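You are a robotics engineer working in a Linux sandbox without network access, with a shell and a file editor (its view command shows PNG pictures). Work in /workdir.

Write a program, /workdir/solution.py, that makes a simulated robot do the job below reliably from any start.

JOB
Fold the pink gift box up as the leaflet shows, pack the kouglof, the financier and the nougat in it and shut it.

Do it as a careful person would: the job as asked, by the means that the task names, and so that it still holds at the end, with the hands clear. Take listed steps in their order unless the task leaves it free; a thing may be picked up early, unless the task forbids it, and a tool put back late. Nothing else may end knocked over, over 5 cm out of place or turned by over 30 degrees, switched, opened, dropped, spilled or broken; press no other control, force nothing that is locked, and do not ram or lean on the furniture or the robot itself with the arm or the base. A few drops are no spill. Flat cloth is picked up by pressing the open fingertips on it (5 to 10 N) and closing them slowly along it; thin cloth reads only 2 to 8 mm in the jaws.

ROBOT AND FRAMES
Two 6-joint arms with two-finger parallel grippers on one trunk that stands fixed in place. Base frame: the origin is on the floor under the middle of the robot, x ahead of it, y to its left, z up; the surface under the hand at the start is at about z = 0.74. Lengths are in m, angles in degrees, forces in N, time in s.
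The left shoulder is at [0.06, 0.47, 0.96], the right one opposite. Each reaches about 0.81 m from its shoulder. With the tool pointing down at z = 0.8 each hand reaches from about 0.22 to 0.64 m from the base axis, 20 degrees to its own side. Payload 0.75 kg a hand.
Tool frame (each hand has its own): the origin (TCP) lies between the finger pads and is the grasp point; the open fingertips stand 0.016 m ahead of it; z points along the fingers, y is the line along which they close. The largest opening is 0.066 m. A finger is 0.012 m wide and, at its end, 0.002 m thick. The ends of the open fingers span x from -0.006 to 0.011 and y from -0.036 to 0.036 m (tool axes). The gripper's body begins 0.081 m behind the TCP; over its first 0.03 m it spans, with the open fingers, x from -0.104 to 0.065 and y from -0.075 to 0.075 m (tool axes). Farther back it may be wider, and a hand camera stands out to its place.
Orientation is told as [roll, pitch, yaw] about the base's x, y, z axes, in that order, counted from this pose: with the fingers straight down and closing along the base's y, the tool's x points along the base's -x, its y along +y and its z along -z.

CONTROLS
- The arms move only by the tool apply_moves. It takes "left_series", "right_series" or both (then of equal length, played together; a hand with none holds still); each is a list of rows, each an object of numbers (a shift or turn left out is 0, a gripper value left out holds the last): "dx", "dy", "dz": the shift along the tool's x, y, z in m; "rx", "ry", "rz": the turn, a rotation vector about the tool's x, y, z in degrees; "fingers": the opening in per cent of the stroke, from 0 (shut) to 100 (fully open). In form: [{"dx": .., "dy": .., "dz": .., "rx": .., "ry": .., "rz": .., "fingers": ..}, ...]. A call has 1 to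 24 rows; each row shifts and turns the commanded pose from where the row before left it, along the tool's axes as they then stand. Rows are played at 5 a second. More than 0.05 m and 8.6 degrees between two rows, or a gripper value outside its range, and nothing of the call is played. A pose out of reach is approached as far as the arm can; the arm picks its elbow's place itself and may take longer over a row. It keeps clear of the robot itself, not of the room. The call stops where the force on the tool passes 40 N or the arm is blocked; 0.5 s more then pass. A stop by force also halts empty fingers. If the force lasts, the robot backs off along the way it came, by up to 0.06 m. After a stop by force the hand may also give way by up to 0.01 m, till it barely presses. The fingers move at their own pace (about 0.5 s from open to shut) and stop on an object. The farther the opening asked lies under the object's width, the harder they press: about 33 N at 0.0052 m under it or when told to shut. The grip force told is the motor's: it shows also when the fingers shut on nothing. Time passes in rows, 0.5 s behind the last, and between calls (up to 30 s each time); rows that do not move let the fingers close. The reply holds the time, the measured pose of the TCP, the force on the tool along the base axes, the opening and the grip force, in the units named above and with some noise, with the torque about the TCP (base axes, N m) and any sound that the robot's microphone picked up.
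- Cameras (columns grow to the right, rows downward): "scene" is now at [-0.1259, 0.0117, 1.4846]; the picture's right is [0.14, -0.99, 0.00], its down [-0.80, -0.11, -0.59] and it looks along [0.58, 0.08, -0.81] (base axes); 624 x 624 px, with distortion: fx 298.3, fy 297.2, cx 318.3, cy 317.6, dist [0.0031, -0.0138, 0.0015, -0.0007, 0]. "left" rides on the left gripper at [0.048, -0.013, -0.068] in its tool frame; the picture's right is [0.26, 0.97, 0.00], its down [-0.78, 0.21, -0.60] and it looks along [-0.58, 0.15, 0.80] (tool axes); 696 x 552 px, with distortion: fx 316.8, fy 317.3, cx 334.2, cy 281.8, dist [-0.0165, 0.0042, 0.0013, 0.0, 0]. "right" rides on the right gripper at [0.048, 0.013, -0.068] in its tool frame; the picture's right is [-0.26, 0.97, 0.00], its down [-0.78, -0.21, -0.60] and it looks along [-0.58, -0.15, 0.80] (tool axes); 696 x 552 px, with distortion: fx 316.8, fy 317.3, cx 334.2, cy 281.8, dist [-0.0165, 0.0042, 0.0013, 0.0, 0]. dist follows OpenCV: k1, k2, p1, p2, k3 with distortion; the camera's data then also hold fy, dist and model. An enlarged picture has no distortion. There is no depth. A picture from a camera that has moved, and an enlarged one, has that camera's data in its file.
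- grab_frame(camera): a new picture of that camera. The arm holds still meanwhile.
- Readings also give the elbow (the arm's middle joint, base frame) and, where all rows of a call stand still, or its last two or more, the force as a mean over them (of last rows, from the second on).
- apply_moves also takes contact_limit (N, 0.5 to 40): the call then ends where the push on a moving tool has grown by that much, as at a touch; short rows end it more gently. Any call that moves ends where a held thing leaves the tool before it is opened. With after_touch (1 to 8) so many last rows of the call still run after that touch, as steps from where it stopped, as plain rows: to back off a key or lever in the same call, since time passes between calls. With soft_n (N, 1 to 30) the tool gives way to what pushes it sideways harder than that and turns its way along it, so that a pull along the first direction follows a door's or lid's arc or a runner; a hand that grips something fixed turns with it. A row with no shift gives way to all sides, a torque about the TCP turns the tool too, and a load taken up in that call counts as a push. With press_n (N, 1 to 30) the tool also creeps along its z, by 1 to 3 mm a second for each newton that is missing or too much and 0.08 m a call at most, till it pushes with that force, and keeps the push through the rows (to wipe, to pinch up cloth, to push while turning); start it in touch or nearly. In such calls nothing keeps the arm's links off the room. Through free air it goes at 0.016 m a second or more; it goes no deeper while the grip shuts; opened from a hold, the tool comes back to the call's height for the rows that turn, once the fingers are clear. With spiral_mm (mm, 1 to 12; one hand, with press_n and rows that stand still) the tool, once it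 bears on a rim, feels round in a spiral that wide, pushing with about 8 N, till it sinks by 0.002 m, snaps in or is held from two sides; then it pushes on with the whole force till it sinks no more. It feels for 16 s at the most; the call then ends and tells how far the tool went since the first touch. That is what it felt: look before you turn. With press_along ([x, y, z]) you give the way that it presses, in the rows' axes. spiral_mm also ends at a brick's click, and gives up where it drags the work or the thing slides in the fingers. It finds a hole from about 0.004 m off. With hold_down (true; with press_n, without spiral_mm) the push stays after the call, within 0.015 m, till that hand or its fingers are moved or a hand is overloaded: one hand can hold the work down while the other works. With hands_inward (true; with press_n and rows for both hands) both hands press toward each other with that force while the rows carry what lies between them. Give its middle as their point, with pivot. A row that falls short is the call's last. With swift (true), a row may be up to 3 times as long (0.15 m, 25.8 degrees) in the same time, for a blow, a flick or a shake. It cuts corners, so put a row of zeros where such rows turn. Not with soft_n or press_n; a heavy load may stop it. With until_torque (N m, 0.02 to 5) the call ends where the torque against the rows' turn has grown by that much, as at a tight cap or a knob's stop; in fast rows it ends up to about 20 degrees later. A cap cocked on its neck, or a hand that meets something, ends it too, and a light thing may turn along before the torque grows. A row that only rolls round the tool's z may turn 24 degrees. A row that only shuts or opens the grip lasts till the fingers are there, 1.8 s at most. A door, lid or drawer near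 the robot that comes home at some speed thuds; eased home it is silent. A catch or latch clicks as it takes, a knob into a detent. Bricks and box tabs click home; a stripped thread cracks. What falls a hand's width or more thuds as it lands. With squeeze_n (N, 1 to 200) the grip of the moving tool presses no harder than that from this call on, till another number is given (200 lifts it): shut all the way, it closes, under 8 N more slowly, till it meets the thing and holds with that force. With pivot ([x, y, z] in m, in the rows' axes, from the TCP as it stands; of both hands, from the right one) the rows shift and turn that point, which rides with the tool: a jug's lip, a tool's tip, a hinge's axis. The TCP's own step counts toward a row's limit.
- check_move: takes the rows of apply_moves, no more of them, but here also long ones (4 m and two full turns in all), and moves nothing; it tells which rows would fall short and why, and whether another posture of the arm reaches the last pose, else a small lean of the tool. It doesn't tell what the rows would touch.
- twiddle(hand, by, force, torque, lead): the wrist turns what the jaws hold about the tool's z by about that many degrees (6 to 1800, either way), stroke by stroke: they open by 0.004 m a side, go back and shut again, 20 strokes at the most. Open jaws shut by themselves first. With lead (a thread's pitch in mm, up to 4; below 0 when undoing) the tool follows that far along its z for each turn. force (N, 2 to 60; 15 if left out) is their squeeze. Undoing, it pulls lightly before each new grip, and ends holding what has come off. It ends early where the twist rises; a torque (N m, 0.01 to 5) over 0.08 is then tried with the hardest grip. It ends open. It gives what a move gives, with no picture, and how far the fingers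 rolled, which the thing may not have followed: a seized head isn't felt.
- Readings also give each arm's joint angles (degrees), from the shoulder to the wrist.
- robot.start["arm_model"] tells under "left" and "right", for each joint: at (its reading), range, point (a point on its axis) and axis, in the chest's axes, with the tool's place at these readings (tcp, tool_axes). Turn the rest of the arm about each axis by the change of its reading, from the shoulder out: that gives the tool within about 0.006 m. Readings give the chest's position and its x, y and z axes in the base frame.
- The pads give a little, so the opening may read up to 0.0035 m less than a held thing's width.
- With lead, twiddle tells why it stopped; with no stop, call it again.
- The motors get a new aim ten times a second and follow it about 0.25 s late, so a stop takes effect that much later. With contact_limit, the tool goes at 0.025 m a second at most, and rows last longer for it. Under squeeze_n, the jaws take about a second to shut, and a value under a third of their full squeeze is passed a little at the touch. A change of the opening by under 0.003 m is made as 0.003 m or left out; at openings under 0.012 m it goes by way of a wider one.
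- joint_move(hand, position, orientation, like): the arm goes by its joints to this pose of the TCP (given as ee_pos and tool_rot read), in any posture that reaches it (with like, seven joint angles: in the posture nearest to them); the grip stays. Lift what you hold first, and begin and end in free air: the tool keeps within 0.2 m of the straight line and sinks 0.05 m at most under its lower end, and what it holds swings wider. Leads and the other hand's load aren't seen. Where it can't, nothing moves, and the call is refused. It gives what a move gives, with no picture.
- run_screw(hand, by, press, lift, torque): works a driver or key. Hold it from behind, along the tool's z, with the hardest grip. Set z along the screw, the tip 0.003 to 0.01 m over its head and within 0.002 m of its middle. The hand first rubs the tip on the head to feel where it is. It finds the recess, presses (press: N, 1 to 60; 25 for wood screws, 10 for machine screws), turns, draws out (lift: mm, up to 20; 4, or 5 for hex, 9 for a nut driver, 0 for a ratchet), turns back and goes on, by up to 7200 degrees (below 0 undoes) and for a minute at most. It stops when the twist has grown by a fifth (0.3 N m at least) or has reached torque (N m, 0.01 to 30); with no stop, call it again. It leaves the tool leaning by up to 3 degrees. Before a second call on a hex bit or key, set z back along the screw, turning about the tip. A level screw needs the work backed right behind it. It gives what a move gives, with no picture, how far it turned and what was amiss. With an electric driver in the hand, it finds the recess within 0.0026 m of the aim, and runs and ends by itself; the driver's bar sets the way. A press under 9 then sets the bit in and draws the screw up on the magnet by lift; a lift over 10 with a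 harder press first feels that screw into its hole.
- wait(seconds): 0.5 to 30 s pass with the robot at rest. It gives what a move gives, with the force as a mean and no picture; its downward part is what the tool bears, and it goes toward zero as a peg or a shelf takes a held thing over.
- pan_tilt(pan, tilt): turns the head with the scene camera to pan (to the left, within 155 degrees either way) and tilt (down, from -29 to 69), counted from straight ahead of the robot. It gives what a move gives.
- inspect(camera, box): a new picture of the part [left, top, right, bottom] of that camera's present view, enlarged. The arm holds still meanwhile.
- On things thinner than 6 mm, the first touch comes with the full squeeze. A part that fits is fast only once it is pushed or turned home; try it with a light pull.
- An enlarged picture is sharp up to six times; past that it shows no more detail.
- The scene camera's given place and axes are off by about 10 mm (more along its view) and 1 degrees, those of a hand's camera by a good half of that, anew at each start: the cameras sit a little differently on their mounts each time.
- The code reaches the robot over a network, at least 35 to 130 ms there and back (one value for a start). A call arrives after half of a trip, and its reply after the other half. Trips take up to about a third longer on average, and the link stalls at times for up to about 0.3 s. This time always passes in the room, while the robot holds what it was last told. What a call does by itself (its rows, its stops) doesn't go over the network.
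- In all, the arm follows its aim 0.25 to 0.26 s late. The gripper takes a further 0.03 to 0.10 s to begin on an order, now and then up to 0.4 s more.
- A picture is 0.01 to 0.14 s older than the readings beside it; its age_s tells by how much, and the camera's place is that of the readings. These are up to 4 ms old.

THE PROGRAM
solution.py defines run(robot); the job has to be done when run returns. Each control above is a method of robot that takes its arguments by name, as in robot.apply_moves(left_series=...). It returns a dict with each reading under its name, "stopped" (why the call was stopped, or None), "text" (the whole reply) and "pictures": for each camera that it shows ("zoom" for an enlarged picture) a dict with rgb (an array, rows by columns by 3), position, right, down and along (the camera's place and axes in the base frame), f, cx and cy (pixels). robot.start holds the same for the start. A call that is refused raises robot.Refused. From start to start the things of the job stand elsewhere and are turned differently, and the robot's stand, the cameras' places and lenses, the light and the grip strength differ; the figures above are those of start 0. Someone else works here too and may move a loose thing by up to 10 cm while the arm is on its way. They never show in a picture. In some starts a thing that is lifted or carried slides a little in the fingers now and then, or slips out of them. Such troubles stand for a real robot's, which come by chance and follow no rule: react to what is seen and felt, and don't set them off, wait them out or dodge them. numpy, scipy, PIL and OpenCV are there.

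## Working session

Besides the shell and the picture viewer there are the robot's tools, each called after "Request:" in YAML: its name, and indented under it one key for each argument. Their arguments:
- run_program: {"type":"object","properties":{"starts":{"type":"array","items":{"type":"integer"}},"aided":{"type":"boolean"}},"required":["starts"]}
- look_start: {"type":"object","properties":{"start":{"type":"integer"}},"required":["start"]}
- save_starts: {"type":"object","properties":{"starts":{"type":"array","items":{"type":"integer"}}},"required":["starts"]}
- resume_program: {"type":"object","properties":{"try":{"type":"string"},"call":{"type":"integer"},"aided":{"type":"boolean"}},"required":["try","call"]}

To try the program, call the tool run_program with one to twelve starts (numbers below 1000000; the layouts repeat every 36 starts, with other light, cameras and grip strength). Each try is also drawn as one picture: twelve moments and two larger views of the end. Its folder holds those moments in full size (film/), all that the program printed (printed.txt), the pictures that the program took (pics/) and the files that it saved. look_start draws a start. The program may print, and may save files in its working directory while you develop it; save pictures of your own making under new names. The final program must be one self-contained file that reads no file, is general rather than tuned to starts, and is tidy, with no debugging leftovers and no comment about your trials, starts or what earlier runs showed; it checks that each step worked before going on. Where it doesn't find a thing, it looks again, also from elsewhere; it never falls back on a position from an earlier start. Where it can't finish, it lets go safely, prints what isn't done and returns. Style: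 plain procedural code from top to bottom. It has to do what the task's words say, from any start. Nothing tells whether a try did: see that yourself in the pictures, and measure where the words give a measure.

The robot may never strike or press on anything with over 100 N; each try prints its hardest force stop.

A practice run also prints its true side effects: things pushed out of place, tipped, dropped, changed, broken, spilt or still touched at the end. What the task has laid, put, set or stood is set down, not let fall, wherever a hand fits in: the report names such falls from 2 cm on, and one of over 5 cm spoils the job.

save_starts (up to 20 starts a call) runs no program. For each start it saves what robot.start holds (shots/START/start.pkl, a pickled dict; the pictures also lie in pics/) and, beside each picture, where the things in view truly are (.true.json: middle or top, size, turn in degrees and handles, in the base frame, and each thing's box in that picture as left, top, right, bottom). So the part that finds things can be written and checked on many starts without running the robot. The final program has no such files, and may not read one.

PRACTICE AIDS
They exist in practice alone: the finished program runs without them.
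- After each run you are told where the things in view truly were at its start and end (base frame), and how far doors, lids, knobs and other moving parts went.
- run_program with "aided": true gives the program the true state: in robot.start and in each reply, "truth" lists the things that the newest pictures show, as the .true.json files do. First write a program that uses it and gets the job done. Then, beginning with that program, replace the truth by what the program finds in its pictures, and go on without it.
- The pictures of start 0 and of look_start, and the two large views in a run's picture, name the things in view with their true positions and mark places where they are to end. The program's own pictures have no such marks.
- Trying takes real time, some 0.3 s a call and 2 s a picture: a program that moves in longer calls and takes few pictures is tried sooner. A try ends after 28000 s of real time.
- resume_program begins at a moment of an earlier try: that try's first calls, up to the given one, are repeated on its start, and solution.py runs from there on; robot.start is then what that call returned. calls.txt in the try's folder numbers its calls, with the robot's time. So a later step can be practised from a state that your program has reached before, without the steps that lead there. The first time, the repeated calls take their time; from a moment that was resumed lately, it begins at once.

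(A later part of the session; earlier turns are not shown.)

Request:
run_program:
  starts: [8,3,16,10,5,13]
  aided: true

```text
start 8: the program ran to its end; ended at 1045 s after 612 calls; force stops 3, the hardest at 41 N; side effects: none; picture: runs/071_start8/film.png
truly, at the start (base frame, m): pink gift box middle [0.377, 0.146, 0.741], turned -91.0 degrees; kouglof middle [0.586, -0.151, 0.755], turned 110.0 degrees; pink gift box inside top [0.381, 0.146, 0.743], turned -91.0 degrees; financier middle [0.51, -0.178, 0.753], turned 110.0 degrees; nougat middle [0.435, -0.205, 0.754], turned 110.0 degrees; pink gift box front wall middle [0.297, 0.148, 0.741], turned to 0.0 degrees (shut 90.0, open 0.0); pink gift box right front ear middle [0.295, 0.021, 0.741], turned to -0.0 degrees (shut 90.0, open 0.0); pink gift box back wall middle [0.458, 0.145, 0.741], turned to -0.0 degrees (shut 90.0, open 0.0); pink gift box left front ear middle [0.3, 0.275, 0.741], turned to -0.0 degrees (shut 90.0, open 0.0); pink gift box right outer wall middle [0.374, 0.009, 0.741], turned to -0.0 degrees (shut 90.0, open 0.0); pink gift box right inner wall middle [0.373, -0.055, 0.741], turned to 0.0 degrees (shut 90.0, open 0.0); pink gift box left outer wall middle [0.38, 0.284, 0.741], turned to -0.0 degrees (shut 90.0, open 0.0); pink gift box right wall top middle [0.374, -0.023, 0.741], turned to -0.0 degrees (shut 90.0, open 0.0); pink gift box right back ear middle [0.454, 0.018, 0.741], turned to 0.0 degrees (shut 90.0, open 0.0); pink gift box left wall top middle [0.38, 0.316, 0.741], turned to -0.0 degrees (shut 90.0, open 0.0); pink gift box left back ear middle [0.458, 0.272, 0.741], turned to 0.0 degrees (shut 90.0, open 0.0)
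truly, at the end (base frame, m): pink gift box middle [0.327, 0.107, 0.741], turned -96.0 degrees; kouglof middle [0.586, -0.151, 0.755], turned 110.0 degrees; pink gift box inside top [0.331, 0.107, 0.743], turned -96.0 degrees; financier middle [0.51, -0.178, 0.753], turned 110.0 degrees; nougat middle [0.435, -0.205, 0.754], turned 110.0 degrees; pink gift box left lid wing middle [0.414, 0.216, 0.844], turned to 0.3 degrees (shut 90.0, open 0.0); pink gift box left wall top middle [0.338, 0.212, 0.801], turned to 69.8 degrees (shut 90.0, open 0.0); twine spool middle [0.465, -0.39, 0.757], turned 180.0 degrees; pink gift box left front ear middle [0.309, 0.215, 0.769], turned to 89.5 degrees (shut 90.0, open 0.0); pink gift box left outer wall middle [0.338, 0.215, 0.771], turned to 89.7 degrees (shut 90.0, open 0.0); pink gift box left inner wall middle [0.338, 0.207, 0.774], turned to 107.2 degrees (shut 90.0, open 0.0); pink gift box left back ear middle [0.367, 0.208, 0.769], turned to 89.5 degrees (shut 90.0, open 0.0); pink gift box tuck flap middle [0.428, 0.096, 0.914], turned to 18.9 degrees (shut 90.0, open 0.0); pink gift box lid middle [0.402, 0.099, 0.844], turned to -26.1 degrees (shut 90.0, open 0.0); pink gift box front wall middle [0.276, 0.112, 0.77], turned to 90.3 degrees (shut 90.0, open 0.0); slate platter middle [0.535, 0.57, 0.743], turned -90.0 degrees
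truly, parts that move: pink gift box front wall turns from 90 (shut) to 0 (open) degrees: 0 at the start, 0 to 143.3 on the way, 90.3 at the end; pink gift box right front ear turns from 90 (shut) to 0 (open) degrees: -0 at the start, -14.6 to 145.8 on the way, 89.4 at the end; pink gift box back wall turns from 90 (shut) to 0 (open) degrees: -0 at the start, -0 to 150.3 on the way, 88.9 at the end; pink gift box left front ear turns from 90 (shut) to 0 (open) degrees: -0 at the start, -14.6 to 156 on the way, 89.5 at the end; pink gift box right outer wall turns from 90 (shut) to 0 (open) degrees: -0 at the start, -0.1 to 93.7 on the way, 89.5 at the end; pink gift box right inner wall turns from 90 (shut) to 0 (open) degrees: 0 at the start, 0 to 107.1 on the way, 93.3 at the end; pink gift box left outer wall turns from 90 (shut) to 0 (open) degrees: -0 at the start, -0.1 to 90.7 on the way, 89.7 at the end; pink gift box right wall top turns from 90 (shut) to 0 (open) degrees: -0 at the start, -0.4 to 86.1 on the way, 85.9 at the end
#324 While folding the right front ear: a move was stopped: stopped in row 21 (right hand): the force on the tool passed its limit at 40 N (the readings are from after the stop); the commanded pose is now the measured one.
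#572 While locking the left wall: a move was stopped: stopped in row 1 (left hand): the force on the tool passed its limit at 41 N (the readings are from after the stop); the commanded pose is now the measured one.
#606 While locking the left wall: a move was stopped: stopped in row 1 (left hand): the force on the tool passed its limit at 40 N (the readings are from after the stop); the commanded pose is now the measured one.
#612 NOT DONE stage 10 locking the left wall did not work

start 3: the program ran to its end; ended at 1070 s after 644 calls; force stops 0; side effects: none; picture: runs/071_start3/film.png
truly, at the start (base frame, m): pink gift box middle [0.305, 0.18, 0.741], turned -99.0 degrees; kouglof middle [0.383, -0.097, 0.755], turned -81.0 degrees; pink gift box inside top [0.309, 0.18, 0.743], turned -99.0 degrees; financier middle [0.462, -0.085, 0.753], turned -81.0 degrees; nougat middle [0.541, -0.073, 0.754], turned -81.0 degrees; pink gift box right inner wall middle [0.274, -0.019, 0.741], turned to 0.0 degrees (shut 90.0, open 0.0); pink gift box right wall top middle [0.279, 0.012, 0.741], turned to -0.0 degrees (shut 90.0, open 0.0); gold cake dish middle [0.462, -0.085, 0.744], turned -81.0 degrees; pink gift box right back ear middle [0.364, 0.042, 0.741], turned to 0.0 degrees (shut 90.0, open 0.0); pink gift box right outer wall middle [0.284, 0.044, 0.741], turned to -0.0 degrees (shut 90.0, open 0.0); pink gift box right lid wing middle [0.445, 0.04, 0.741], turned to 0.0 degrees (shut 90.0, open 0.0); pink gift box back wall middle [0.384, 0.168, 0.741], turned to -0.0 degrees (shut 90.0, open 0.0); pink gift box left back ear middle [0.402, 0.294, 0.741], turned to 0.0 degrees (shut 90.0, open 0.0); pink gift box lid middle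 [0.462, 0.156, 0.741], turned to -0.0 degrees (shut 90.0, open 0.0); pink gift box left outer wall middle [0.325, 0.316, 0.741], turned to -0.0 degrees (shut 90.0, open 0.0); pink gift box right front ear middle [0.207, 0.066, 0.741], turned to -0.0 degrees (shut 90.0, open 0.0)
truly, at the end (base frame, m): pink gift box middle [0.328, 0.122, 0.741], turned -78.0 degrees; kouglof middle [0.383, -0.097, 0.755], turned -81.0 degrees; pink gift box inside top [0.331, 0.122, 0.743], turned -78.0 degrees; financier middle [0.462, -0.085, 0.753], turned -81.0 degrees; nougat middle [0.541, -0.073, 0.754], turned -81.0 degrees; pink gift box left lid wing middle [0.382, 0.254, 0.843], turned to 0.0 degrees (shut 90.0, open 0.0); pink gift box left inner wall middle [0.287, 0.317, 0.752], turned to 20.9 degrees (shut 90.0, open 0.0); twine spool middle [0.415, -0.34, 0.757], turned 180.0 degrees; pink gift box left wall top middle [0.293, 0.288, 0.742], turned to 0.3 degrees (shut 90.0, open 0.0); pink gift box left front ear middle [0.246, 0.234, 0.769], turned to -14.1 degrees (shut 90.0, open 0.0); pink gift box left back ear middle [0.362, 0.257, 0.768], turned to -21.2 degrees (shut 90.0, open 0.0); pink gift box left outer wall middle [0.3, 0.256, 0.742], turned to 0.0 degrees (shut 90.0, open 0.0); pink gift box tuck flap middle [0.437, 0.144, 0.91], turned to 14.9 degrees (shut 90.0, open 0.0); pink gift box lid middle [0.406, 0.138, 0.843], turned to -26.5 degrees (shut 90.0, open 0.0); twine spool middle [0.535, -0.34, 0.757], turned 180.0 degrees; pink gift box front wall middle [0.277, 0.111, 0.77], turned to 88.9 degrees (shut 90.0, open 0.0)
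truly, parts that move: pink gift box right inner wall turns from 90 (shut) to 0 (open) degrees: 0 at the start, -0.1 to 163.3 on the way, 87.4 at the end; pink gift box right wall top turns from 90 (shut) to 0 (open) degrees: -0 at the start, -86.5 to 51.2 on the way, 7.9 at the end; pink gift box right back ear turns from 90 (shut) to 0 (open) degrees: 0 at the start, -43.7 to 140 on the way, 82.8 at the end; pink gift box right outer wall turns from 90 (shut) to 0 (open) degrees: -0 at the start, -2.2 to 91.2 on the way, 34.6 at the end; pink gift box right lid wing turns from 90 (shut) to 0 (open) degrees: 0 at the start, -13.3 to 0.2 on the way, -1.3 at the end; pink gift box back wall turns from 90 (shut) to 0 (open) degrees: -0 at the start, -0 to 150.7 on the way, 86.3 at the end; pink gift box left back ear turns from 90 (shut) to 0 (open) degrees: 0 at the start, -43.7 to 0 on the way, -21.2 at the end; pink gift box lid turns from 90 (shut) to 0 (open) degrees: -0 at the start, -50 to 15.1 on the way, -26.5 at the end
#172 While tipping the right inner wall up: the left hand finds no hold.
#639 NOT DONE stage 7 locking the right wall did not work

start 16: the program ran to its end; ended at 948 s after 580 calls; force stops 1, the hardest at 43 N; side effects: none; picture: runs/071_start16/film.png
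truly, at the start (base frame, m): pink gift box middle [0.381, 0.31, 0.741], turned -92.0 degrees; kouglof middle [0.471, -0.126, 0.755], turned 70.0 degrees; pink gift box inside top [0.385, 0.31, 0.743], turned -92.0 degrees; financier middle [0.396, -0.099, 0.753], turned 70.0 degrees; nougat middle [0.321, -0.072, 0.754], turned 70.0 degrees; gold cake dish middle [0.396, -0.099, 0.744], turned 70.0 degrees; pink gift box right inner wall middle [0.375, 0.109, 0.741], turned to 0.0 degrees (shut 90.0, open 0.0); pink gift box right wall top middle [0.376, 0.14, 0.741], turned to -0.0 degrees (shut 90.0, open 0.0); pink gift box front wall middle [0.301, 0.312, 0.741], turned to 0.0 degrees (shut 90.0, open 0.0); pink gift box right outer wall middle [0.377, 0.173, 0.741], turned to -0.0 degrees (shut 90.0, open 0.0); pink gift box right front ear middle [0.298, 0.185, 0.741], turned to -0.0 degrees (shut 90.0, open 0.0); pink gift box left front ear middle [0.305, 0.44, 0.741], turned to -0.0 degrees (shut 90.0, open 0.0); pink gift box back wall middle [0.462, 0.308, 0.741], turned to -0.0 degrees (shut 90.0, open 0.0); pink gift box right back ear middle [0.456, 0.181, 0.741], turned to 0.0 degrees (shut 90.0, open 0.0); pink gift box left outer wall middle [0.385, 0.448, 0.741], turned to -0.0 degrees (shut 90.0, open 0.0); twine spool middle [0.415, -0.29, 0.757], turned 180.0 degrees
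truly, at the end (base frame, m): pink gift box middle [0.35, 0.155, 0.741], turned -80.0 degrees; kouglof middle [0.471, -0.126, 0.755], turned 70.0 degrees; pink gift box inside top [0.354, 0.156, 0.743], turned -80.0 degrees; financier middle [0.396, -0.099, 0.753], turned 70.0 degrees; nougat middle [0.321, -0.072, 0.754], turned 70.0 degrees; pink gift box left lid wing middle [0.41, 0.286, 0.843], turned to 0.0 degrees (shut 90.0, open 0.0); pink gift box left inner wall middle [0.315, 0.352, 0.75], turned to 18.7 degrees (shut 90.0, open 0.0); pink gift box left front ear middle [0.272, 0.27, 0.769], turned to -11.1 degrees (shut 90.0, open 0.0); pink gift box left wall top middle [0.32, 0.323, 0.742], turned to -0.2 degrees (shut 90.0, open 0.0); pink gift box left back ear middle [0.389, 0.29, 0.768], turned to -20.0 degrees (shut 90.0, open 0.0); pink gift box left outer wall middle [0.326, 0.291, 0.742], turned to 0.0 degrees (shut 90.0, open 0.0); twine spool middle [0.415, -0.29, 0.757], turned 180.0 degrees; pink gift box tuck flap middle [0.461, 0.175, 0.91], turned to 16.9 degrees (shut 90.0, open 0.0); pink gift box lid middle [0.43, 0.17, 0.843], turned to -25.4 degrees (shut 90.0, open 0.0); pink gift box front wall middle [0.298, 0.146, 0.77], turned to 87.3 degrees (shut 90.0, open 0.0); pink gift box back wall middle [0.403, 0.165, 0.771], turned to 85.3 degrees (shut 90.0, open 0.0)
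truly, parts that move: pink gift box right inner wall turns from 90 (shut) to 0 (open) degrees: 0 at the start, 0 to 109.2 on the way, 105.7 at the end; pink gift box right wall top turns from 90 (shut) to 0 (open) degrees: -0 at the start, -0.4 to 89.1 on the way, 73.3 at the end; pink gift box front wall turns from 90 (shut) to 0 (open) degrees: 0 at the start, 0 to 147.1 on the way, 87.3 at the end; pink gift box right outer wall turns from 90 (shut) to 0 (open) degrees: -0 at the start, -0.1 to 91.7 on the way, 89.7 at the end; pink gift box right front ear turns from 90 (shut) to 0 (open) degrees: -0 at the start, -25.4 to 152.2 on the way, 89.5 at the end; pink gift box left front ear turns from 90 (shut) to 0 (open) degrees: -0 at the start, -25.4 to -0 on the way, -11.1 at the end; pink gift box back wall turns from 90 (shut) to 0 (open) degrees: -0 at the start, -0 to 149.9 on the way, 85.3 at the end; pink gift box right back ear turns from 90 (shut) to 0 (open) degrees: 0 at the start, -40.6 to 143.3 on the way, 89.5 at the end
#574 While locking the right wall: a move was stopped: stopped in row 6 (left hand): the force on the tool passed its limit at 43 N (the readings are from after the stop); the commanded pose is now the measured one.
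#580 NOT DONE stage 7 locking the right wall did not work

start 10: the program ran to its end; ended at 1125 s after 662 calls; force stops 0; side effects: none; picture: runs/071_start10/film.png
truly, at the start (base frame, m): pink gift box middle [0.218, 0.032, 0.741], turned -80.0 degrees; kouglof middle [0.492, -0.294, 0.755], turned 64.0 degrees; pink gift box inside top [0.221, 0.033, 0.743], turned -80.0 degrees; financier middle [0.42, -0.259, 0.753], turned 64.0 degrees; nougat middle [0.348, -0.224, 0.754], turned 64.0 degrees; twine spool middle [0.435, -0.44, 0.757], turned 180.0 degrees; pink gift box back wall middle [0.297, 0.046, 0.741], turned to -0.0 degrees (shut 90.0, open 0.0); pink gift box right back ear middle [0.318, -0.08, 0.741], turned to 0.0 degrees (shut 90.0, open 0.0); twine spool middle [0.315, -0.44, 0.757], turned 180.0 degrees; pink gift box right outer wall middle [0.242, -0.104, 0.741], turned to -0.0 degrees (shut 90.0, open 0.0); pink gift box lid middle [0.375, 0.06, 0.741], turned to -0.0 degrees (shut 90.0, open 0.0); pink gift box right lid wing middle [0.395, -0.057, 0.741], turned to 0.0 degrees (shut 90.0, open 0.0); pink gift box right wall top middle [0.247, -0.135, 0.741], turned to -0.0 degrees (shut 90.0, open 0.0); pink gift box right inner wall middle [0.253, -0.166, 0.741], turned to -0.0 degrees (shut 90.0, open 0.0); gold cake dish middle [0.42, -0.259, 0.744], turned 64.0 degrees; pink gift box tuck flap middle [0.449, 0.073, 0.741], turned to -0.0 degrees (shut 90.0, open 0.0)
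truly, at the end (base frame, m): pink gift box middle [0.333, 0.107, 0.741], turned -96.0 degrees; kouglof middle [0.492, -0.294, 0.755], turned 64.0 degrees; pink gift box inside top [0.337, 0.107, 0.743], turned -96.0 degrees; financier middle [0.42, -0.259, 0.753], turned 64.0 degrees; nougat middle [0.348, -0.224, 0.754], turned 64.0 degrees; twine spool middle [0.315, -0.44, 0.757], turned 180.0 degrees; slate platter middle [0.385, 0.52, 0.743], turned -90.0 degrees; twine spool middle [0.435, -0.44, 0.757], turned 180.0 degrees; pink gift box left lid wing middle [0.419, 0.217, 0.845], turned to 0.0 degrees (shut 90.0, open 0.0); pink gift box left wall top middle [0.345, 0.212, 0.801], turned to 69.7 degrees (shut 90.0, open 0.0); pink gift box left front ear middle [0.315, 0.215, 0.77], turned to 89.5 degrees (shut 90.0, open 0.0); pink gift box left outer wall middle [0.345, 0.215, 0.771], turned to 89.8 degrees (shut 90.0, open 0.0); pink gift box left inner wall middle [0.344, 0.208, 0.774], turned to 108.2 degrees (shut 90.0, open 0.0); pink gift box left back ear middle [0.374, 0.209, 0.77], turned to 89.5 degrees (shut 90.0, open 0.0); gold cake dish middle [0.42, -0.259, 0.744], turned 64.0 degrees; pink gift box tuck flap middle [0.434, 0.096, 0.915], turned to 8.5 degrees (shut 90.0, open 0.0)
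truly, parts that move: pink gift box back wall turns from 90 (shut) to 0 (open) degrees: -0 at the start, -0 to 148.4 on the way, 88.8 at the end; pink gift box right back ear turns from 90 (shut) to 0 (open) degrees: 0 at the start, -34.3 to 137 on the way, 89.4 at the end; pink gift box right outer wall turns from 90 (shut) to 0 (open) degrees: -0 at the start, -0.1 to 91.3 on the way, 89.5 at the end; pink gift box lid turns from 90 (shut) to 0 (open) degrees: -0 at the start, -47.9 to 33.4 on the way, -23.6 at the end; pink gift box right lid wing turns from 90 (shut) to 0 (open) degrees: 0 at the start, -12.2 to 0 on the way, -1.1 at the end; pink gift box right wall top turns from 90 (shut) to 0 (open) degrees: -0 at the start, -0.1 to 87 on the way, 86.1 at the end; pink gift box right inner wall turns from 90 (shut) to 0 (open) degrees: -0 at the start, -0 to 109.8 on the way, 93.2 at the end; pink gift box tuck flap turns from 90 (shut) to 0 (open) degrees: -0 at the start, -0.7 to 42.6 on the way, 8.5 at the end
#657 NOT DONE stage 10 locking the left wall did not work

start 5: the program ran to its end; ended at 1021 s after 615 calls; force stops 0; side effects: none; picture: runs/071_start5/film.png
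truly, at the start (base frame, m): pink gift box middle [0.388, 0.157, 0.741], turned -80.0 degrees; kouglof middle [0.633, -0.145, 0.755], turned 98.0 degrees; pink gift box inside top [0.392, 0.157, 0.743], turned -80.0 degrees; financier middle [0.554, -0.155, 0.753], turned 98.0 degrees; nougat middle [0.475, -0.166, 0.754], turned 98.0 degrees; twine spool middle [0.465, -0.34, 0.757], turned 180.0 degrees; pink gift box right inner wall middle [0.422, -0.042, 0.741], turned to 0.0 degrees (shut 90.0, open 0.0); gold cake dish middle [0.554, -0.155, 0.744], turned 98.0 degrees; pink gift box right wall top middle [0.417, -0.011, 0.741], turned to -0.0 degrees (shut 90.0, open 0.0); pink gift box right front ear middle [0.332, 0.018, 0.741], turned to -0.0 degrees (shut 90.0, open 0.0); pink gift box front wall middle [0.309, 0.143, 0.741], turned to 0.0 degrees (shut 90.0, open 0.0); pink gift box right outer wall middle [0.412, 0.021, 0.741], turned to -0.0 degrees (shut 90.0, open 0.0); twine spool middle [0.585, -0.34, 0.757], turned 180.0 degrees; pink gift box left front ear middle [0.289, 0.269, 0.741], turned to -0.0 degrees (shut 90.0, open 0.0); pink gift box right back ear middle [0.488, 0.044, 0.741], turned to 0.0 degrees (shut 90.0, open 0.0); pink gift box left outer wall middle [0.365, 0.292, 0.741], turned to -0.0 degrees (shut 90.0, open 0.0)
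truly, at the end (base frame, m): pink gift box middle [0.348, 0.141, 0.741], turned -78.0 degrees; kouglof middle [0.633, -0.145, 0.755], turned 98.0 degrees; pink gift box inside top [0.352, 0.142, 0.743], turned -78.0 degrees; financier middle [0.554, -0.155, 0.753], turned 98.0 degrees; nougat middle [0.475, -0.166, 0.754], turned 98.0 degrees; pink gift box left lid wing middle [0.397, 0.273, 0.846], turned to 0.0 degrees (shut 90.0, open 0.0); pink gift box left inner wall middle [0.305, 0.337, 0.748], turned to 13.0 degrees (shut 90.0, open 0.0); pink gift box left wall top middle [0.311, 0.307, 0.742], turned to -0.2 degrees (shut 90.0, open 0.0); pink gift box left front ear middle [0.267, 0.254, 0.769], turned to -0.9 degrees (shut 90.0, open 0.0); pink gift box left back ear middle [0.382, 0.277, 0.768], turned to -21.1 degrees (shut 90.0, open 0.0); pink gift box left outer wall middle [0.318, 0.276, 0.742], turned to 0.0 degrees (shut 90.0, open 0.0); twine spool middle [0.465, -0.34, 0.757], turned 180.0 degrees; pink gift box tuck flap middle [0.443, 0.162, 0.917], turned to 15.4 degrees (shut 90.0, open 0.0); pink gift box lid middle [0.422, 0.157, 0.845], turned to -16.8 degrees (shut 90.0, open 0.0); pink gift box front wall middle [0.295, 0.13, 0.77], turned to 84.6 degrees (shut 90.0, open 0.0); pink gift box back wall middle [0.401, 0.153, 0.771], turned to 84.5 degrees (shut 90.0, open 0.0)
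truly, parts that move: pink gift box right inner wall turns from 90 (shut) to 0 (open) degrees: 0 at the start, 0 to 110.3 on the way, 65 at the end; pink gift box right wall top turns from 90 (shut) to 0 (open) degrees: -0 at the start, -0.4 to 89.8 on the way, 45.4 at the end; pink gift box right front ear turns from 90 (shut) to 0 (open) degrees: -0 at the start, -12.3 to 146.5 on the way, 83.2 at the end; pink gift box front wall turns from 90 (shut) to 0 (open) degrees: 0 at the start, 0 to 142.2 on the way, 84.6 at the end; pink gift box right outer wall turns from 90 (shut) to 0 (open) degrees: -0 at the start, -0.1 to 91.8 on the way, 51.7 at the end; pink gift box left front ear turns from 90 (shut) to 0 (open) degrees: -0 at the start, -12.3 to -0 on the way, -0.9 at the end; pink gift box right back ear turns from 90 (shut) to 0 (open) degrees: 0 at the start, -42.4 to 141.1 on the way, 83.6 at the end; pink gift box left outer wall turns from 90 (shut) to 0 (open) degrees: -0 at the start, -0.1 to 0.8 on the way, 0 at the end
#610 NOT DONE stage 7 locking the right wall did not work

start 13: the program ran to its end; ended at 629 s after 380 calls; force stops 3, the hardest at 40 N; side effects: none; picture: runs/071_start13/film.png
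truly, at the start (base frame, m): pink gift box middle [0.455, 0.234, 0.741], turned -52.0 degrees; kouglof middle [0.574, -0.133, 0.755], turned 65.0 degrees; pink gift box inside top [0.459, 0.237, 0.743], turned -52.0 degrees; financier middle [0.502, -0.099, 0.753], turned 65.0 degrees; nougat middle [0.43, -0.064, 0.754], turned 65.0 degrees; pink gift box front wall middle [0.392, 0.185, 0.741], turned to 0.0 degrees (shut 90.0, open 0.0); pink gift box left front ear middle [0.315, 0.285, 0.741], turned to -0.0 degrees (shut 90.0, open 0.0); pink gift box left outer wall middle [0.37, 0.342, 0.741], turned to -0.0 degrees (shut 90.0, open 0.0); gold cake dish middle [0.502, -0.099, 0.744], turned 65.0 degrees; pink gift box left wall top middle [0.35, 0.368, 0.741], turned to -0.0 degrees (shut 90.0, open 0.0); pink gift box left inner wall middle [0.331, 0.392, 0.741], turned to -0.0 degrees (shut 90.0, open 0.0); pink gift box left back ear middle [0.439, 0.383, 0.741], turned to 0.0 degrees (shut 90.0, open 0.0); pink gift box back wall middle [0.519, 0.284, 0.741], turned to -0.0 degrees (shut 90.0, open 0.0); twine spool middle [0.465, -0.29, 0.757], turned 180.0 degrees; pink gift box right front ear middle [0.472, 0.085, 0.741], turned to -0.0 degrees (shut 90.0, open 0.0); pink gift box right outer wall middle [0.541, 0.126, 0.741], turned to -0.0 degrees (shut 90.0, open 0.0)
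truly, at the end (base frame, m): pink gift box middle [0.38, 0.193, 0.741], turned -88.0 degrees; kouglof middle [0.572, -0.148, 0.755], turned 79.0 degrees; pink gift box inside top [0.384, 0.193, 0.743], turned -88.0 degrees; financier middle [0.494, -0.133, 0.753], turned 79.0 degrees; nougat middle [0.415, -0.116, 0.754], turned 79.0 degrees; pink gift box left front ear middle [0.32, 0.318, 0.769], turned to -6.4 degrees (shut 90.0, open 0.0); pink gift box left inner wall middle [0.373, 0.392, 0.753], turned to 19.8 degrees (shut 90.0, open 0.0); pink gift box left lid wing middle [0.472, 0.314, 0.839], turned to 0.1 degrees (shut 90.0, open 0.0); pink gift box left wall top middle [0.374, 0.363, 0.742], turned to 0.8 degrees (shut 90.0, open 0.0); pink gift box left outer wall middle [0.375, 0.33, 0.742], turned to 0.6 degrees (shut 90.0, open 0.0); pink gift box left back ear middle [0.44, 0.322, 0.767], turned to -12.4 degrees (shut 90.0, open 0.0); pink gift box front wall middle [0.327, 0.191, 0.77], turned to 85.9 degrees (shut 90.0, open 0.0); twine spool middle [0.465, -0.29, 0.757], turned 180.0 degrees; pink gift box lid middle [0.476, 0.196, 0.838], turned to -17.7 degrees (shut 90.0, open 0.0); pink gift box tuck flap middle [0.517, 0.198, 0.902], turned to 5.4 degrees (shut 90.0, open 0.0); pink gift box back wall middle [0.44, 0.195, 0.769], turned to 73.4 degrees (shut 90.0, open 0.0)
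truly, parts that move: pink gift box front wall turns from 90 (shut) to 0 (open) degrees: 0 at the start, 0 to 144.4 on the way, 85.9 at the end; pink gift box left front ear turns from 90 (shut) to 0 (open) degrees: -0 at the start, -18.1 to -0 on the way, -6.4 at the end; pink gift box left outer wall turns from 90 (shut) to 0 (open) degrees: -0 at the start, -0.1 to 0.7 on the way, 0.6 at the end; pink gift box left wall top turns from 90 (shut) to 0 (open) degrees: -0 at the start, -0.5 to 1.1 on the way, 0.8 at the end; pink gift box left inner wall turns from 90 (shut) to 0 (open) degrees: -0 at the start, -0 to 41.6 on the way, 19.8 at the end; pink gift box left back ear turns from 90 (shut) to 0 (open) degrees: 0 at the start, -27.9 to 0.1 on the way, -12.4 at the end; pink gift box back wall turns from 90 (shut) to 0 (open) degrees: -0 at the start, -0 to 146.5 on the way, 73.4 at the end; pink gift box right front ear turns from 90 (shut) to 0 (open) degrees: -0 at the start, -18.1 to 5.5 on the way, 5.5 at the end
#166 While tipping the right inner wall up: the left arm does not reach [394. 200. 743.].
#306 While folding the right front ear: a move was stopped: stopped in row 22 (right hand): the force on the tool passed its limit at 40 N (the readings are from after the stop); the commanded pose is now the measured one.
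#339 While folding the right front ear: a move was stopped: stopped in row 21 (right hand): the force on the tool passed its limit at 40 N (the readings are from after the stop); the commanded pose is now the measured one.
#371 While folding the right front ear: a move was stopped: stopped in row 21 (right hand): the force on the tool passed its limit at 40 N (the readings are from after the stop); the commanded pose is now the measured one.
#380 NOT DONE stage 5 folding the right front ear did not work
```

```bash
cd /workdir/runs; sed -n '/== 3 /,$p' 071_start8/trace.txt | grep -v MARK | cut -c1-200 | sed 's/  */ /g'
```

```text
 156 == 3 raise_front()
 156 slide [ 380. 160. -107.]
 163 look (315 211 -61) front 1 back 86 lid -26 lbe -22 | q 0.56 back 149!86 lid -51!-26 lbe -42!-22 rw 0!-9
 165 look (315 211 -61) rbe -22 rw -0 | q 0.90 rbe -41!-22
 168 pressed r[151 -3 4 e 1 -3 -1 F 1 0 20 g0]
 179 pressed l[-35 -6 4 e -5 -1 -0 F -0 -1 13 g0] r[151 -3 4 e 1 -3 -1 F 3 -1 24 g0]
 192 tip_up left right inner
 216 peak (376 160 -105) back 79 ri 43 l[191 -32 24 e 2 -3 10 F -3 -4 25 g49]
 219 look (377 162 -104) ri 20 | q 0.88 
 219 tip_up left left inner
 244 peak (378 161 -103) li 42 l[-193 -28 24 e -3 0 -0 F -5 -11 27 g52]
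 247 look (380 151 -105) li 20 | q 0.94 
 247 tip_up left front
 270 peak (381 151 -104) front 39 l[-96 -73 22 e -0 -3 -2 F -1 -9 26 g55]
 273 look (387 149 -105) front 18 | q 0.94 
 282 pressed r[140 3 3 e 5 -3 -1 F -2 0 24 g0]
 283 fold_front
 292 peak (395 146 -107) front 143 lfe -15 rfe -15 l[36 5 35 e 1 3 1 F -0 -6 10 g39] r[141 5 3 e 6 -1 -0 F -1 1 23 g0]
 295 look (395 146 -107) front 85 lfe -1 rfe -1 | q 0.93 front 62!85 lfe -14!-1 rfe -14!-1
 295 == 4 work_at((365, 140, -93))
 295 == 5 raise_strip("right")
 295 carry [365. 140. -93.]
 306 grip l[-39 -53 32 e 2 0 -0 F 1 1 0 g2]
 318 pressed l[-34 -3 4 e -4 -3 1 F -4 -1 26 g0]
 319 fold_ear right front
 324 STOP stopped in row 21 (right hand): the force on the tool passed its limit at 40 N (the readings are from after the stop); the commanded pose is now the measured on
 324 PRINT While folding the right front ear: a move was stopped: stopped in row 21 (right hand): the force on the tool passed its limit at 40 N (the readings are from after the stop); the commanded p
 324 withdraw
 332 look (386 163 -81) | q 0.90 
 332 carry [365. 140. -93.]
 338 grip l[-40 -53 32 e 0 1 -0 F -1 0 1 g2]
 347 pressed l[-34 -2 4 e -4 -2 1 F -3 -4 32 g0]
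 348 fold_ear right front
 356 peak (361 143 -91) front 79 back 76 rfe 146 l[-34 -1 4 e -4 -2 1 F -2 -3 30 g0] r[77 -32 24 e -4 -6 0 F 3 -1 1 g0]
 359 look (361 143 -91) rfe 86 | q 0.96 
 359 fold_ear right back
 364 peak (361 143 -91) back 74 rbe 145 l[-34 -2 4 e -4 -2 1 F -2 -4 31 g0] r[83 37 30 e 2 6 1 F 1 -1 2 g0]
 367 look (361 143 -91) rbe 86 | q 0.97 
 367 raise_side right
 376 peak (361 143 -91) ro 70 rt 11 ri 68 l[-33 -2 4 e -3 -2 1 F -2 -3 30 g0] r[88 -5 94 e -2 1 6 F 3 -0 3 g46]
 379 look (361 143 -91) ro 37 rt 1 ri 40 | q 0.96 
 379 == 6 work_at((330, 110, -81))
 379 == 7 lock_side("right")
 379 carry [333. 110. -81.]
 392 grip l[-40 -59 32 e -0 -2 -0 F 1 1 -1 g2]
 396 square_walls right
 403 peak (322 111 -80) front 93 back 82 ro 33 r[105 -2 47 e -2 -2 5 F 2 -2 20 g24]
 405 look (321 109 -80) front 85 | q 0.94 
 412 pressed l[-69 -11 4 e -4 -1 0 F -4 -2 28 g0]
 413 crease_top right
 418 L14 (321 109 -80) rfe 89 rbe 89 ro 88 l[-69 -11 4 e -4 -1 0 F -3 -3 28 g0] r[109 -6 69 e -2 0 1 F 4 -2 1 g0]
 420 L16 (321 109 -80) ri 43 l[-69 -11 4 e -4 -1 0 F -3 -3 29 g0] r[107 -9 68 e -3 -3 -0 F 3 -1 6 g0]
 422 L16 (321 109 -80) rfe 132 rbe 113 ro 93 rt 12 l[-69 -11 4 e -4 -1 0 F -2 -3 28 g0] r[103 -9 67 e -5 -3 -1 F 11 -0 11 g0]
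 424 L16 (321 109 -80) rfe 144 rbe 123 rt 20 l[-69 -11 4 e -4 -1 0 F -3 -3 28 g0] r[101 -9 67 e -5 -3 -1 F 11 -1 16 g0]
 426 L16 (321 109 -80) rfe 112 rbe 102 rt 70 ri 40 l[-69 -11 4 e -4 -1 0 F -4 -3 29 g0] r[98 -9 63 e -5 -2 -2 F 5 -0 18 g0]
 428 L16 (321 109 -80) rfe 108 rt 82 ri 26 l[-69 -11 4 e -4 -1 0 F -2 -3 28 g0] r[98 -9 61 e -4 -2 -1 F 4 -1 22 g0]
 430 peak (321 109 -80) rfe 103 rbe 100 rt 85 l[-69 -11 4 e -4 -1 0 F -2 -3 28 g0] r[98 -9 61 e -4 -2 -2 F 4 -2 22 g0]
 432 L19 (321 109 -80) rfe 86 rbe 86 ro 52 rt 49 ri 37 l[-69 -11 4 e -4 -1 0 F -3 -3 29 g0] r[117 -5 99 e -1 2 -4 F -4 3 -1 g0]
 433 look (321 109 -80) | q 0.96 
 433 roll_over right
 438 L15 (321 109 -80) rfe 90 rbe 90 ro 90 rt 83 ri 74 l[-69 -11 4 e -4 -1 0 F -3 -4 29 g0] r[95 -1 14 e -0 6 3 F 7 -4 4 g28]
 439 STOP stopped in row 9 (right hand): the held thing left the tool; the commanded pose is now the measured one
 441 L16 (321 109 -81) rt 74 ri 106 l[-69 -11 4 e -4 -0 0 F -2 -2 26 g0] r[105 -1 14 e 0 6 2 F 2 -3 9 g8]
 443 L18 (321 109 -81) l[-69 -11 4 e -4 -0 0 F -2 -1 27 g0] r[106 -4 75 e 1 3 -8 F -1 -1 -2 g26]
 443 click_home right
 449 heard: click
 451 look (321 109 -81) front 88 back 88 rt 86 ri 93 | q 0.95 
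 451 == 8 work_at((330, 110, -97))
 451 == 9 raise_strip("left")
 451 carry [333. 110. -97.]
 461 grip l[-39 -51 33 e 1 1 1 F -2 -1 1 g2]
 471 pressed r[33 -1 2 e 3 -1 -1 F -2 0 26 g0]
 472 fold_ear left front
 478 peak (326 109 -96) lfe 156 l[-77 -28 20 e 4 -4 -1 F -2 -1 2 g0] r[33 -1 2 e 3 -1 -1 F 5 -2 24 g0]
 481 look (326 109 -96) lfe 93 | q 0.94 lfe 69!93
 481 fold_ear left back
 489 peak (326 109 -96) lbe 143 l[-83 29 27 e -1 5 5 F -2 1 -2 g0] r[34 -0 2 e 3 -1 -1 F 2 -2 26 g0]
 492 look (326 109 -96) lbe 85 | q 0.92 
 492 raise_side left
 501 peak (327 109 -96) lo 64 lt 12 li 80 l[-89 -5 91 e 1 2 2 F -1 -0 2 g45] r[34 -1 2 e 3 -1 -1 F 2 -1 26 g0]
 504 look (327 109 -96) lt 1 li 46 | q 0.93 lo 34!64
 504 == 10 lock_side("left")
 510 look (327 108 -96) lo 34 | q 0.81 lo 63!34
 517 pressed r[57 -5 3 e 6 -0 -2 F 1 -0 22 g0]
 518 crease_top left
 522 L14 (327 108 -96) lbe 89 lo 87 l[-110 -6 70 e 1 0 1 F -2 -1 -0 g0] r[57 -5 3 e 6 -0 -2 F 1 0 21 g0]
 524 L16 (327 108 -96) lo 90 l[-107 -8 69 e 3 -2 0 F -3 2 7 g0] r[57 -5 3 e 6 -0 -2 F 0 2 21 g0]
 526 L16 (327 108 -96) lbe 94 lt 12 l[-105 -9 69 e 3 -2 1 F -10 3 12 g0] r[57 -5 3 e 6 -0 -2 F 2 -0 21 g0]
 528 L16 (327 108 -96) lfe 98 lbe 98 lt 19 l[-104 -8 68 e 2 -2 1 F -10 1 11 g0] r[57 -5 3 e 6 -0 -2 F -0 0 21 g0]
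 530 L16 (327 108 -96) lt 56 l[-100 -8 66 e 2 -1 0 F -4 1 18 g0] r[57 -5 3 e 6 -0 -2 F 1 1 22 g0]
 532 L16 (327 108 -96) lfe 91 lbe 89 lt 96 l[-101 -8 61 e 1 -1 -1 F -2 -1 19 g0] r[56 -5 3 e 6 -0 -2 F -0 0 21 g0]
 534 peak (327 108 -96) l[-100 -8 61 e 1 -1 -1 F -2 -1 19 g0] r[56 -5 3 e 6 -0 -2 F 3 0 20 g0]
 536 L19 (327 108 -96) lo 51 lt 57 l[-120 -5 102 e -1 2 -0 F 2 2 -1 g0] r[57 -5 3 e 6 -0 -2 F 3 -0 20 g0]
 537 look (327 108 -96) | q 0.89 
 537 roll_over left
 542 L15 (327 108 -96) lo 90 lt 91 li 70 l[-96 -3 13 e -1 4 2 F -4 -0 3 g26] r[57 -5 3 e 6 -0 -2 F 2 0 20 g0]
 544 L16 (327 108 -96) lt 71 li 109 l[-105 -2 14 e 0 4 2 F 1 0 3 g8] r[57 -5 3 e 6 -0 -2 F 2 0 21 g0]
 546 L18 (327 108 -96) l[-108 -4 81 e -3 3 -1 F 0 -1 -2 g26] r[57 -5 3 e 6 -0 -2 F 1 1 20 g0]
 546 click_home left
 553 look (327 108 -96) | q 0.94 lt 88!70 li 92!109
 553 crease_top left
 560 L14 (327 108 -96) l[-110 -8 70 e 1 -1 2 F 0 -1 -2 g0] r[56 -5 3 e 6 -0 -2 F 2 0 20 g0]
 562 L16 (327 108 -96) l[-104 -15 67 e 6 -9 -2 F -1 0 1 g0] r[56 -5 3 e 6 -0 -2 F 1 1 21 g0]
 564 L16 (327 108 -96) l[-103 -17 65 e 5 -10 -3 F -10 0 10 g0] r[57 -5 3 e 6 -0 -2 F 2 0 20 g0]
 566 L16 (327 108 -96) l[-102 -17 64 e 4 -10 -3 F -12 -5 10 g0] r[57 -5 3 e 6 -0 -2 F 2 2 20 g0]
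 568 L16 (327 108 -96) l[-102 -16 63 e 1 -10 -2 F -7 -6 21 g0] r[57 -5 3 e 6 -0 -2 F 0 1 20 g0]
 570 L16 (327 108 -96) l[-102 -16 63 e -1 -9 1 F -6 -12 32 g0] r[57 -5 3 e 6 -0 -2 F 0 1 20 g0]
 572 STOP stopped in row 1 (left hand): the force on the tool passed its limit at 41 N (the readings are from after the stop); the commanded pose is now the measured one
 572 PRINT While locking the left wall: a move was stopped: stopped in row 1 (left hand): the force on the tool passed its limit at 41 N (the readings are from after the stop); the commanded pose is n
 572 withdraw
 578 look (327 108 -96) | q 0.94 
 586 pressed r[56 -5 3 e 5 -0 -1 F 2 0 22 g0]
 587 crease_top left
 594 L14 (327 108 -96) l[-109 -6 69 e 2 1 1 F -1 -0 -0 g0] r[56 -5 3 e 5 -0 -1 F 4 -1 21 g0]
 596 L16 (327 108 -96) l[-104 -13 66 e 6 -7 -3 F 0 0 1 g0] r[56 -5 3 e 5 -0 -1 F 4 -1 21 g0]
 598 L16 (327 108 -96) l[-103 -14 65 e 5 -7 -3 F -10 1 10 g0] r[56 -5 3 e 5 -0 -2 F 3 -1 22 g0]
 600 L16 (327 108 -96) l[-103 -14 64 e 3 -7 -3 F -11 -2 10 g0] r[56 -5 3 e 5 -0 -2 F 4 -0 21 g0]
 602 L16 (327 108 -96) l[-102 -14 63 e 1 -7 -2 F -9 -6 23 g0] r[56 -5 3 e 5 -0 -2 F 3 -1 20 g0]
 604 L16 (327 108 -96) l[-103 -13 64 e -2 -7 1 F -8 -10 32 g0] r[55 -5 3 e 5 0 -2 F 1 0 21 g0]
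 606 STOP stopped in row 1 (left hand): the force on the tool passed its limit at 40 N (the readings are from after the stop); the commanded pose is now the measured one
 606 PRINT While locking the left wall: a move was stopped: stopped in row 1 (left hand): the force on the tool passed its limit at 40 N (the readings are from after the stop); the commanded pose is n
 606 withdraw
 612 look (327 107 -96) | q 0.92 lt 100!70
 612 PRINT NOT DONE stage 10 locking the left wall did not work
 612 withdraw
```

```bash
cd /workdir/runs; f(){ grep -v MARK | sed 's/  */ /g; s/ [lr]\[-\?[0-9]* -\?[0-9]* [2-5] e[^]]*\]//; s/stopped in row \([0-9]*\).*limit at/row \1/; s/(the readings.*//' | cut -c1-170; }; for s in 16 5 3; do echo "#### $s"; sed -n '/== 7 /,$p' 071_start$s/trace.txt | f | grep -v 'L16.*g0\]$' | head -32; done
```

```text
#### 16
 365 == 7 lock_side("right")
 365 carry [344. 150. -81.]
 378 grip l[-36 -54 35 e 4 2 3 F -1 -1 1 g2]
 382 square_walls right
 391 peak (353 160 -80) front 93 back 80 rbe 85 ro 45 r[100 -7 55 e -6 -7 13 F 6 -5 25 g25]
 393 look (353 161 -80) front 88 | q 0.92 
 402 pressed
 403 crease_top right
 410 L14 (354 161 -80) rbe 90 ro 90 rt 4 r[109 -9 71 e -2 -3 3 F 5 -3 2 g0]
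 422 peak (354 161 -80) rbe 101 rt 84 ri 17 r[99 -12 61 e -2 -5 -1 F 3 -1 24 g0]
 424 L19 (354 161 -80) rfe 90 rbe 85 ro 54 rt 49 ri 22 r[120 -5 95 e 2 1 -7 F -5 4 -0 g0]
 425 look (354 161 -80) | q 0.97 
 425 roll_over right
 425 plan r (-90,16,0) | box 3
 431 L15 (354 161 -80) back 83 rbe 90 ro 89 rt 89 ri 68 r[97 0 20 e 1 9 8 F 8 -3 3 g28]
 433 L16 (354 161 -80) rt 71 ri 109 r[106 1 20 e 1 10 8 F 0 -1 3 g8]
 435 L18 (354 161 -80) rbe 85 ro 53 rt 50 ri 60 r[110 -1 79 e 6 8 -4 F -1 0 -1 g26]
 435 click_home right
 443 look (354 160 -80) rbe 82 | q 0.96 rt 88!48 ri 92!60
 447 square_walls right
 447 plan r (0,16,0) | box -3
 455 peak (361 165 -79) rfe 94 rbe 98 ro 56 rt 55 ri 64 r[99 -4 62 e -8 -4 20 F 4 -5 25 g26]
 457 look (361 165 -79) rfe 89 rbe 85 ro 52 rt 51 ri 60 | q 0.97 
 470 pressed
 471 crease_top right
 476 L14 (361 165 -79) ro 57 r[105 -10 68 e -6 -3 -0 F 2 -3 2 g0]
 488 peak (362 166 -78) r[76 -47 50 e -25 -40 -13 F 5 -11 21 g0]
 490 L19 (377 171 -68) rfe 83 rbe 85 ro 49 ri 44 r[117 -9 91 e -1 -2 -11 F -5 3 -1 g0]
 491 look (377 171 -68) | q 0.93 rfe 97!83 rt 25!38 ri 62!44
 491 roll_over right
 491 plan r (-90,24,0) | box 0
 496 L15 (382 174 -65) back 83 rfe 90 rbe 90 ro 90 rt 73 ri 86 r[98 -5 16 e 2 7 3 F 7 -3 3 g27]
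#### 5
 410 == 7 lock_side("right")
 410 carry [330. 110. -81.]
 423 grip l[-41 -58 32 e -1 -2 0 F 2 3 0 g2]
 427 square_walls right
 434 peak (334 114 -80) front 91 back 93 lid -23 rbe 88 r[104 -1 45 e -2 -1 3 F 2 -3 19 g23]
 436 look (333 114 -80) front 85 back 87 lid -18 rfe 84 rbe 84 | q 0.99 
 442 pressed
 443 crease_top right
 450 L14 (334 114 -80) rfe 89 rbe 89 ro 86 r[108 -9 75 e -3 -3 7 F 3 -3 1 g0]
 462 peak (334 114 -80) r[89 -37 38 e -12 -31 -24 F -1 -3 2 g0]
 464 L19 (334 114 -80) rfe 86 rbe 84 ro 51 rt 49 ri 45 r[112 -13 103 e -7 -6 0 F -3 2 -2 g0]
 465 look (334 114 -80) | q 0.95 rt 61!49
 465 roll_over right
 471 L15 (334 114 -80) back 84 rfe 94 rbe 95 ro 91 rt 87 ri 71 r[95 -2 16 e -0 4 4 F 10 -4 6 g27]
 473 L16 (334 114 -80) rfe 90 rbe 90 rt 71 ri 109 r[104 -2 15 e -0 5 3 F -2 4 6 g9]
 475 L18 (334 114 -80) r[101 -12 79 e -4 -5 -4 F 0 -0 -3 g26]
 475 click_home right
 481 look (334 114 -80) | q 0.98 rt 88!70 ri 92!108
 485 square_walls right
 485 plan r (0,16,0) | box 4
 487 look (333 115 -80) rfe 86 rbe 84 ro 52 rt 48 ri 64 | q 0.89 ro 87!52 rt 70!48 ri 108!64
 494 peak (342 121 -79) rfe 104 rbe 98 ro 57 rt 54 r[97 -6 60 e -11 -7 18 F 3 -5 26 g24]
 496 look (343 121 -79) rfe 87 rbe 84 ro 49 rt 49 | q 0.97 
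 505 pressed
 506 crease_top right
 511 L14 (343 121 -79) r[104 -9 72 e -6 -3 4 F 3 -3 1 g0]
 523 peak (343 121 -79) r[81 -30 59 e -20 -23 -4 F 1 -6 21 g0]
 525 L19 (343 121 -78) rfe 87 rbe 84 ro 52 rt 46 ri 64 r[113 -7 99 e -6 -1 -3 F -3 3 -1 g0]
 526 look (343 121 -78) | q 0.94 rt 59!46
 526 roll_over right
 526 plan r (-90,8,0) | box 3
 534 L15 (343 121 -78) rfe 92 rbe 92 ro 90 rt 69 ri 86 r[94 -2 21 e -1 5 9 F 9 -4 3 g28]
#### 3
 428 == 7 lock_side("right")
 428 carry [330. 110. -81.]
 440 grip l[-39 -58 33 e 1 -0 1 F -1 0 1 g2]
 444 square_walls right
 453 peak (329 119 -80) front 89 back 92 rbe 85 ro 24 r[105 1 47 e -2 1 5 F -0 -1 16 g23]
 455 look (329 119 -80) back 87 rbe 83 ro 28 | q 0.78 
 465 pressed
 466 crease_top right
 473 L14 (329 119 -80) rbe 88 ro 83 r[109 -10 78 e -2 -3 10 F 3 -3 1 g0]
 485 peak (329 119 -80) rfe 89 rbe 89 ri 112 r[79 -41 47 e -22 -34 -16 F -1 1 3 g0]
 487 L19 (329 119 -80) ro 50 rt 11 ri 65 r[102 -21 110 e -17 -14 7 F -3 3 -1 g0]
 488 look (329 119 -80) | q 0.85 rt 44!11 ri 39!65
 488 roll_over right
 496 L15 (331 121 -79) rfe 111 rbe 99 ro 91 rt -8 ri 131 r[84 -2 37 e -12 4 25 F 22 -11 22 g45]
 498 L16 (331 121 -79) rfe 90 rbe 90 rt 44 ri 127 r[100 1 26 e -5 8 15 F 14 -4 13 g13]
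 500 L18 (331 121 -79) rbe 83 ro 53 rt 6 ri 91 r[87 -14 83 e -18 -8 0 F -1 -0 -1 g26]
 500 click_home right
 507 look (331 121 -79) rfe 86 ro 38 | q 0.81 ro 94!38 rt 88!6
 511 square_walls right
 511 plan r (180,8,0) | box 2
 520 peak (330 121 -79) front 92 back 91 rfe 89 rbe 86 ri 88 r[106 -1 47 e -1 -2 5 F -1 1 12 g23]
 522 look (330 121 -79) front 89 back 87 rbe 83 | q 0.76 
 530 pressed
 531 crease_top right
 538 L14 (330 121 -79) ro 59 ri 91 r[111 -4 74 e 1 -0 7 F 3 -3 2 g0]
 550 peak (331 121 -79) rbe 127 r[79 -25 57 e -22 -21 -4 F 1 -4 15 g0]
 552 L19 (331 121 -79) rbe 83 ro 49 rt 6 ri 89 r[111 -4 102 e -7 0 1 F -4 4 -1 g0]
 553 look (331 121 -79) | q 0.86 ro 44!49 rt 39!6
 553 roll_over right
 561 L15 (331 122 -79) rfe 94 rbe 92 ro 90 rt 23 ri 129 r[95 7 26 e -1 14 15 F 17 -6 10 g27]
 563 L16 (331 122 -79) rfe 90 rt 51 ri 124 r[102 8 24 e -3 15 13 F 8 2 13 g11]
 565 L18 (331 122 -79) rbe 83 ro 52 rt 9 ri 89 r[91 -8 83 e -14 -2 1 F -0 -0 -2 g27]
```

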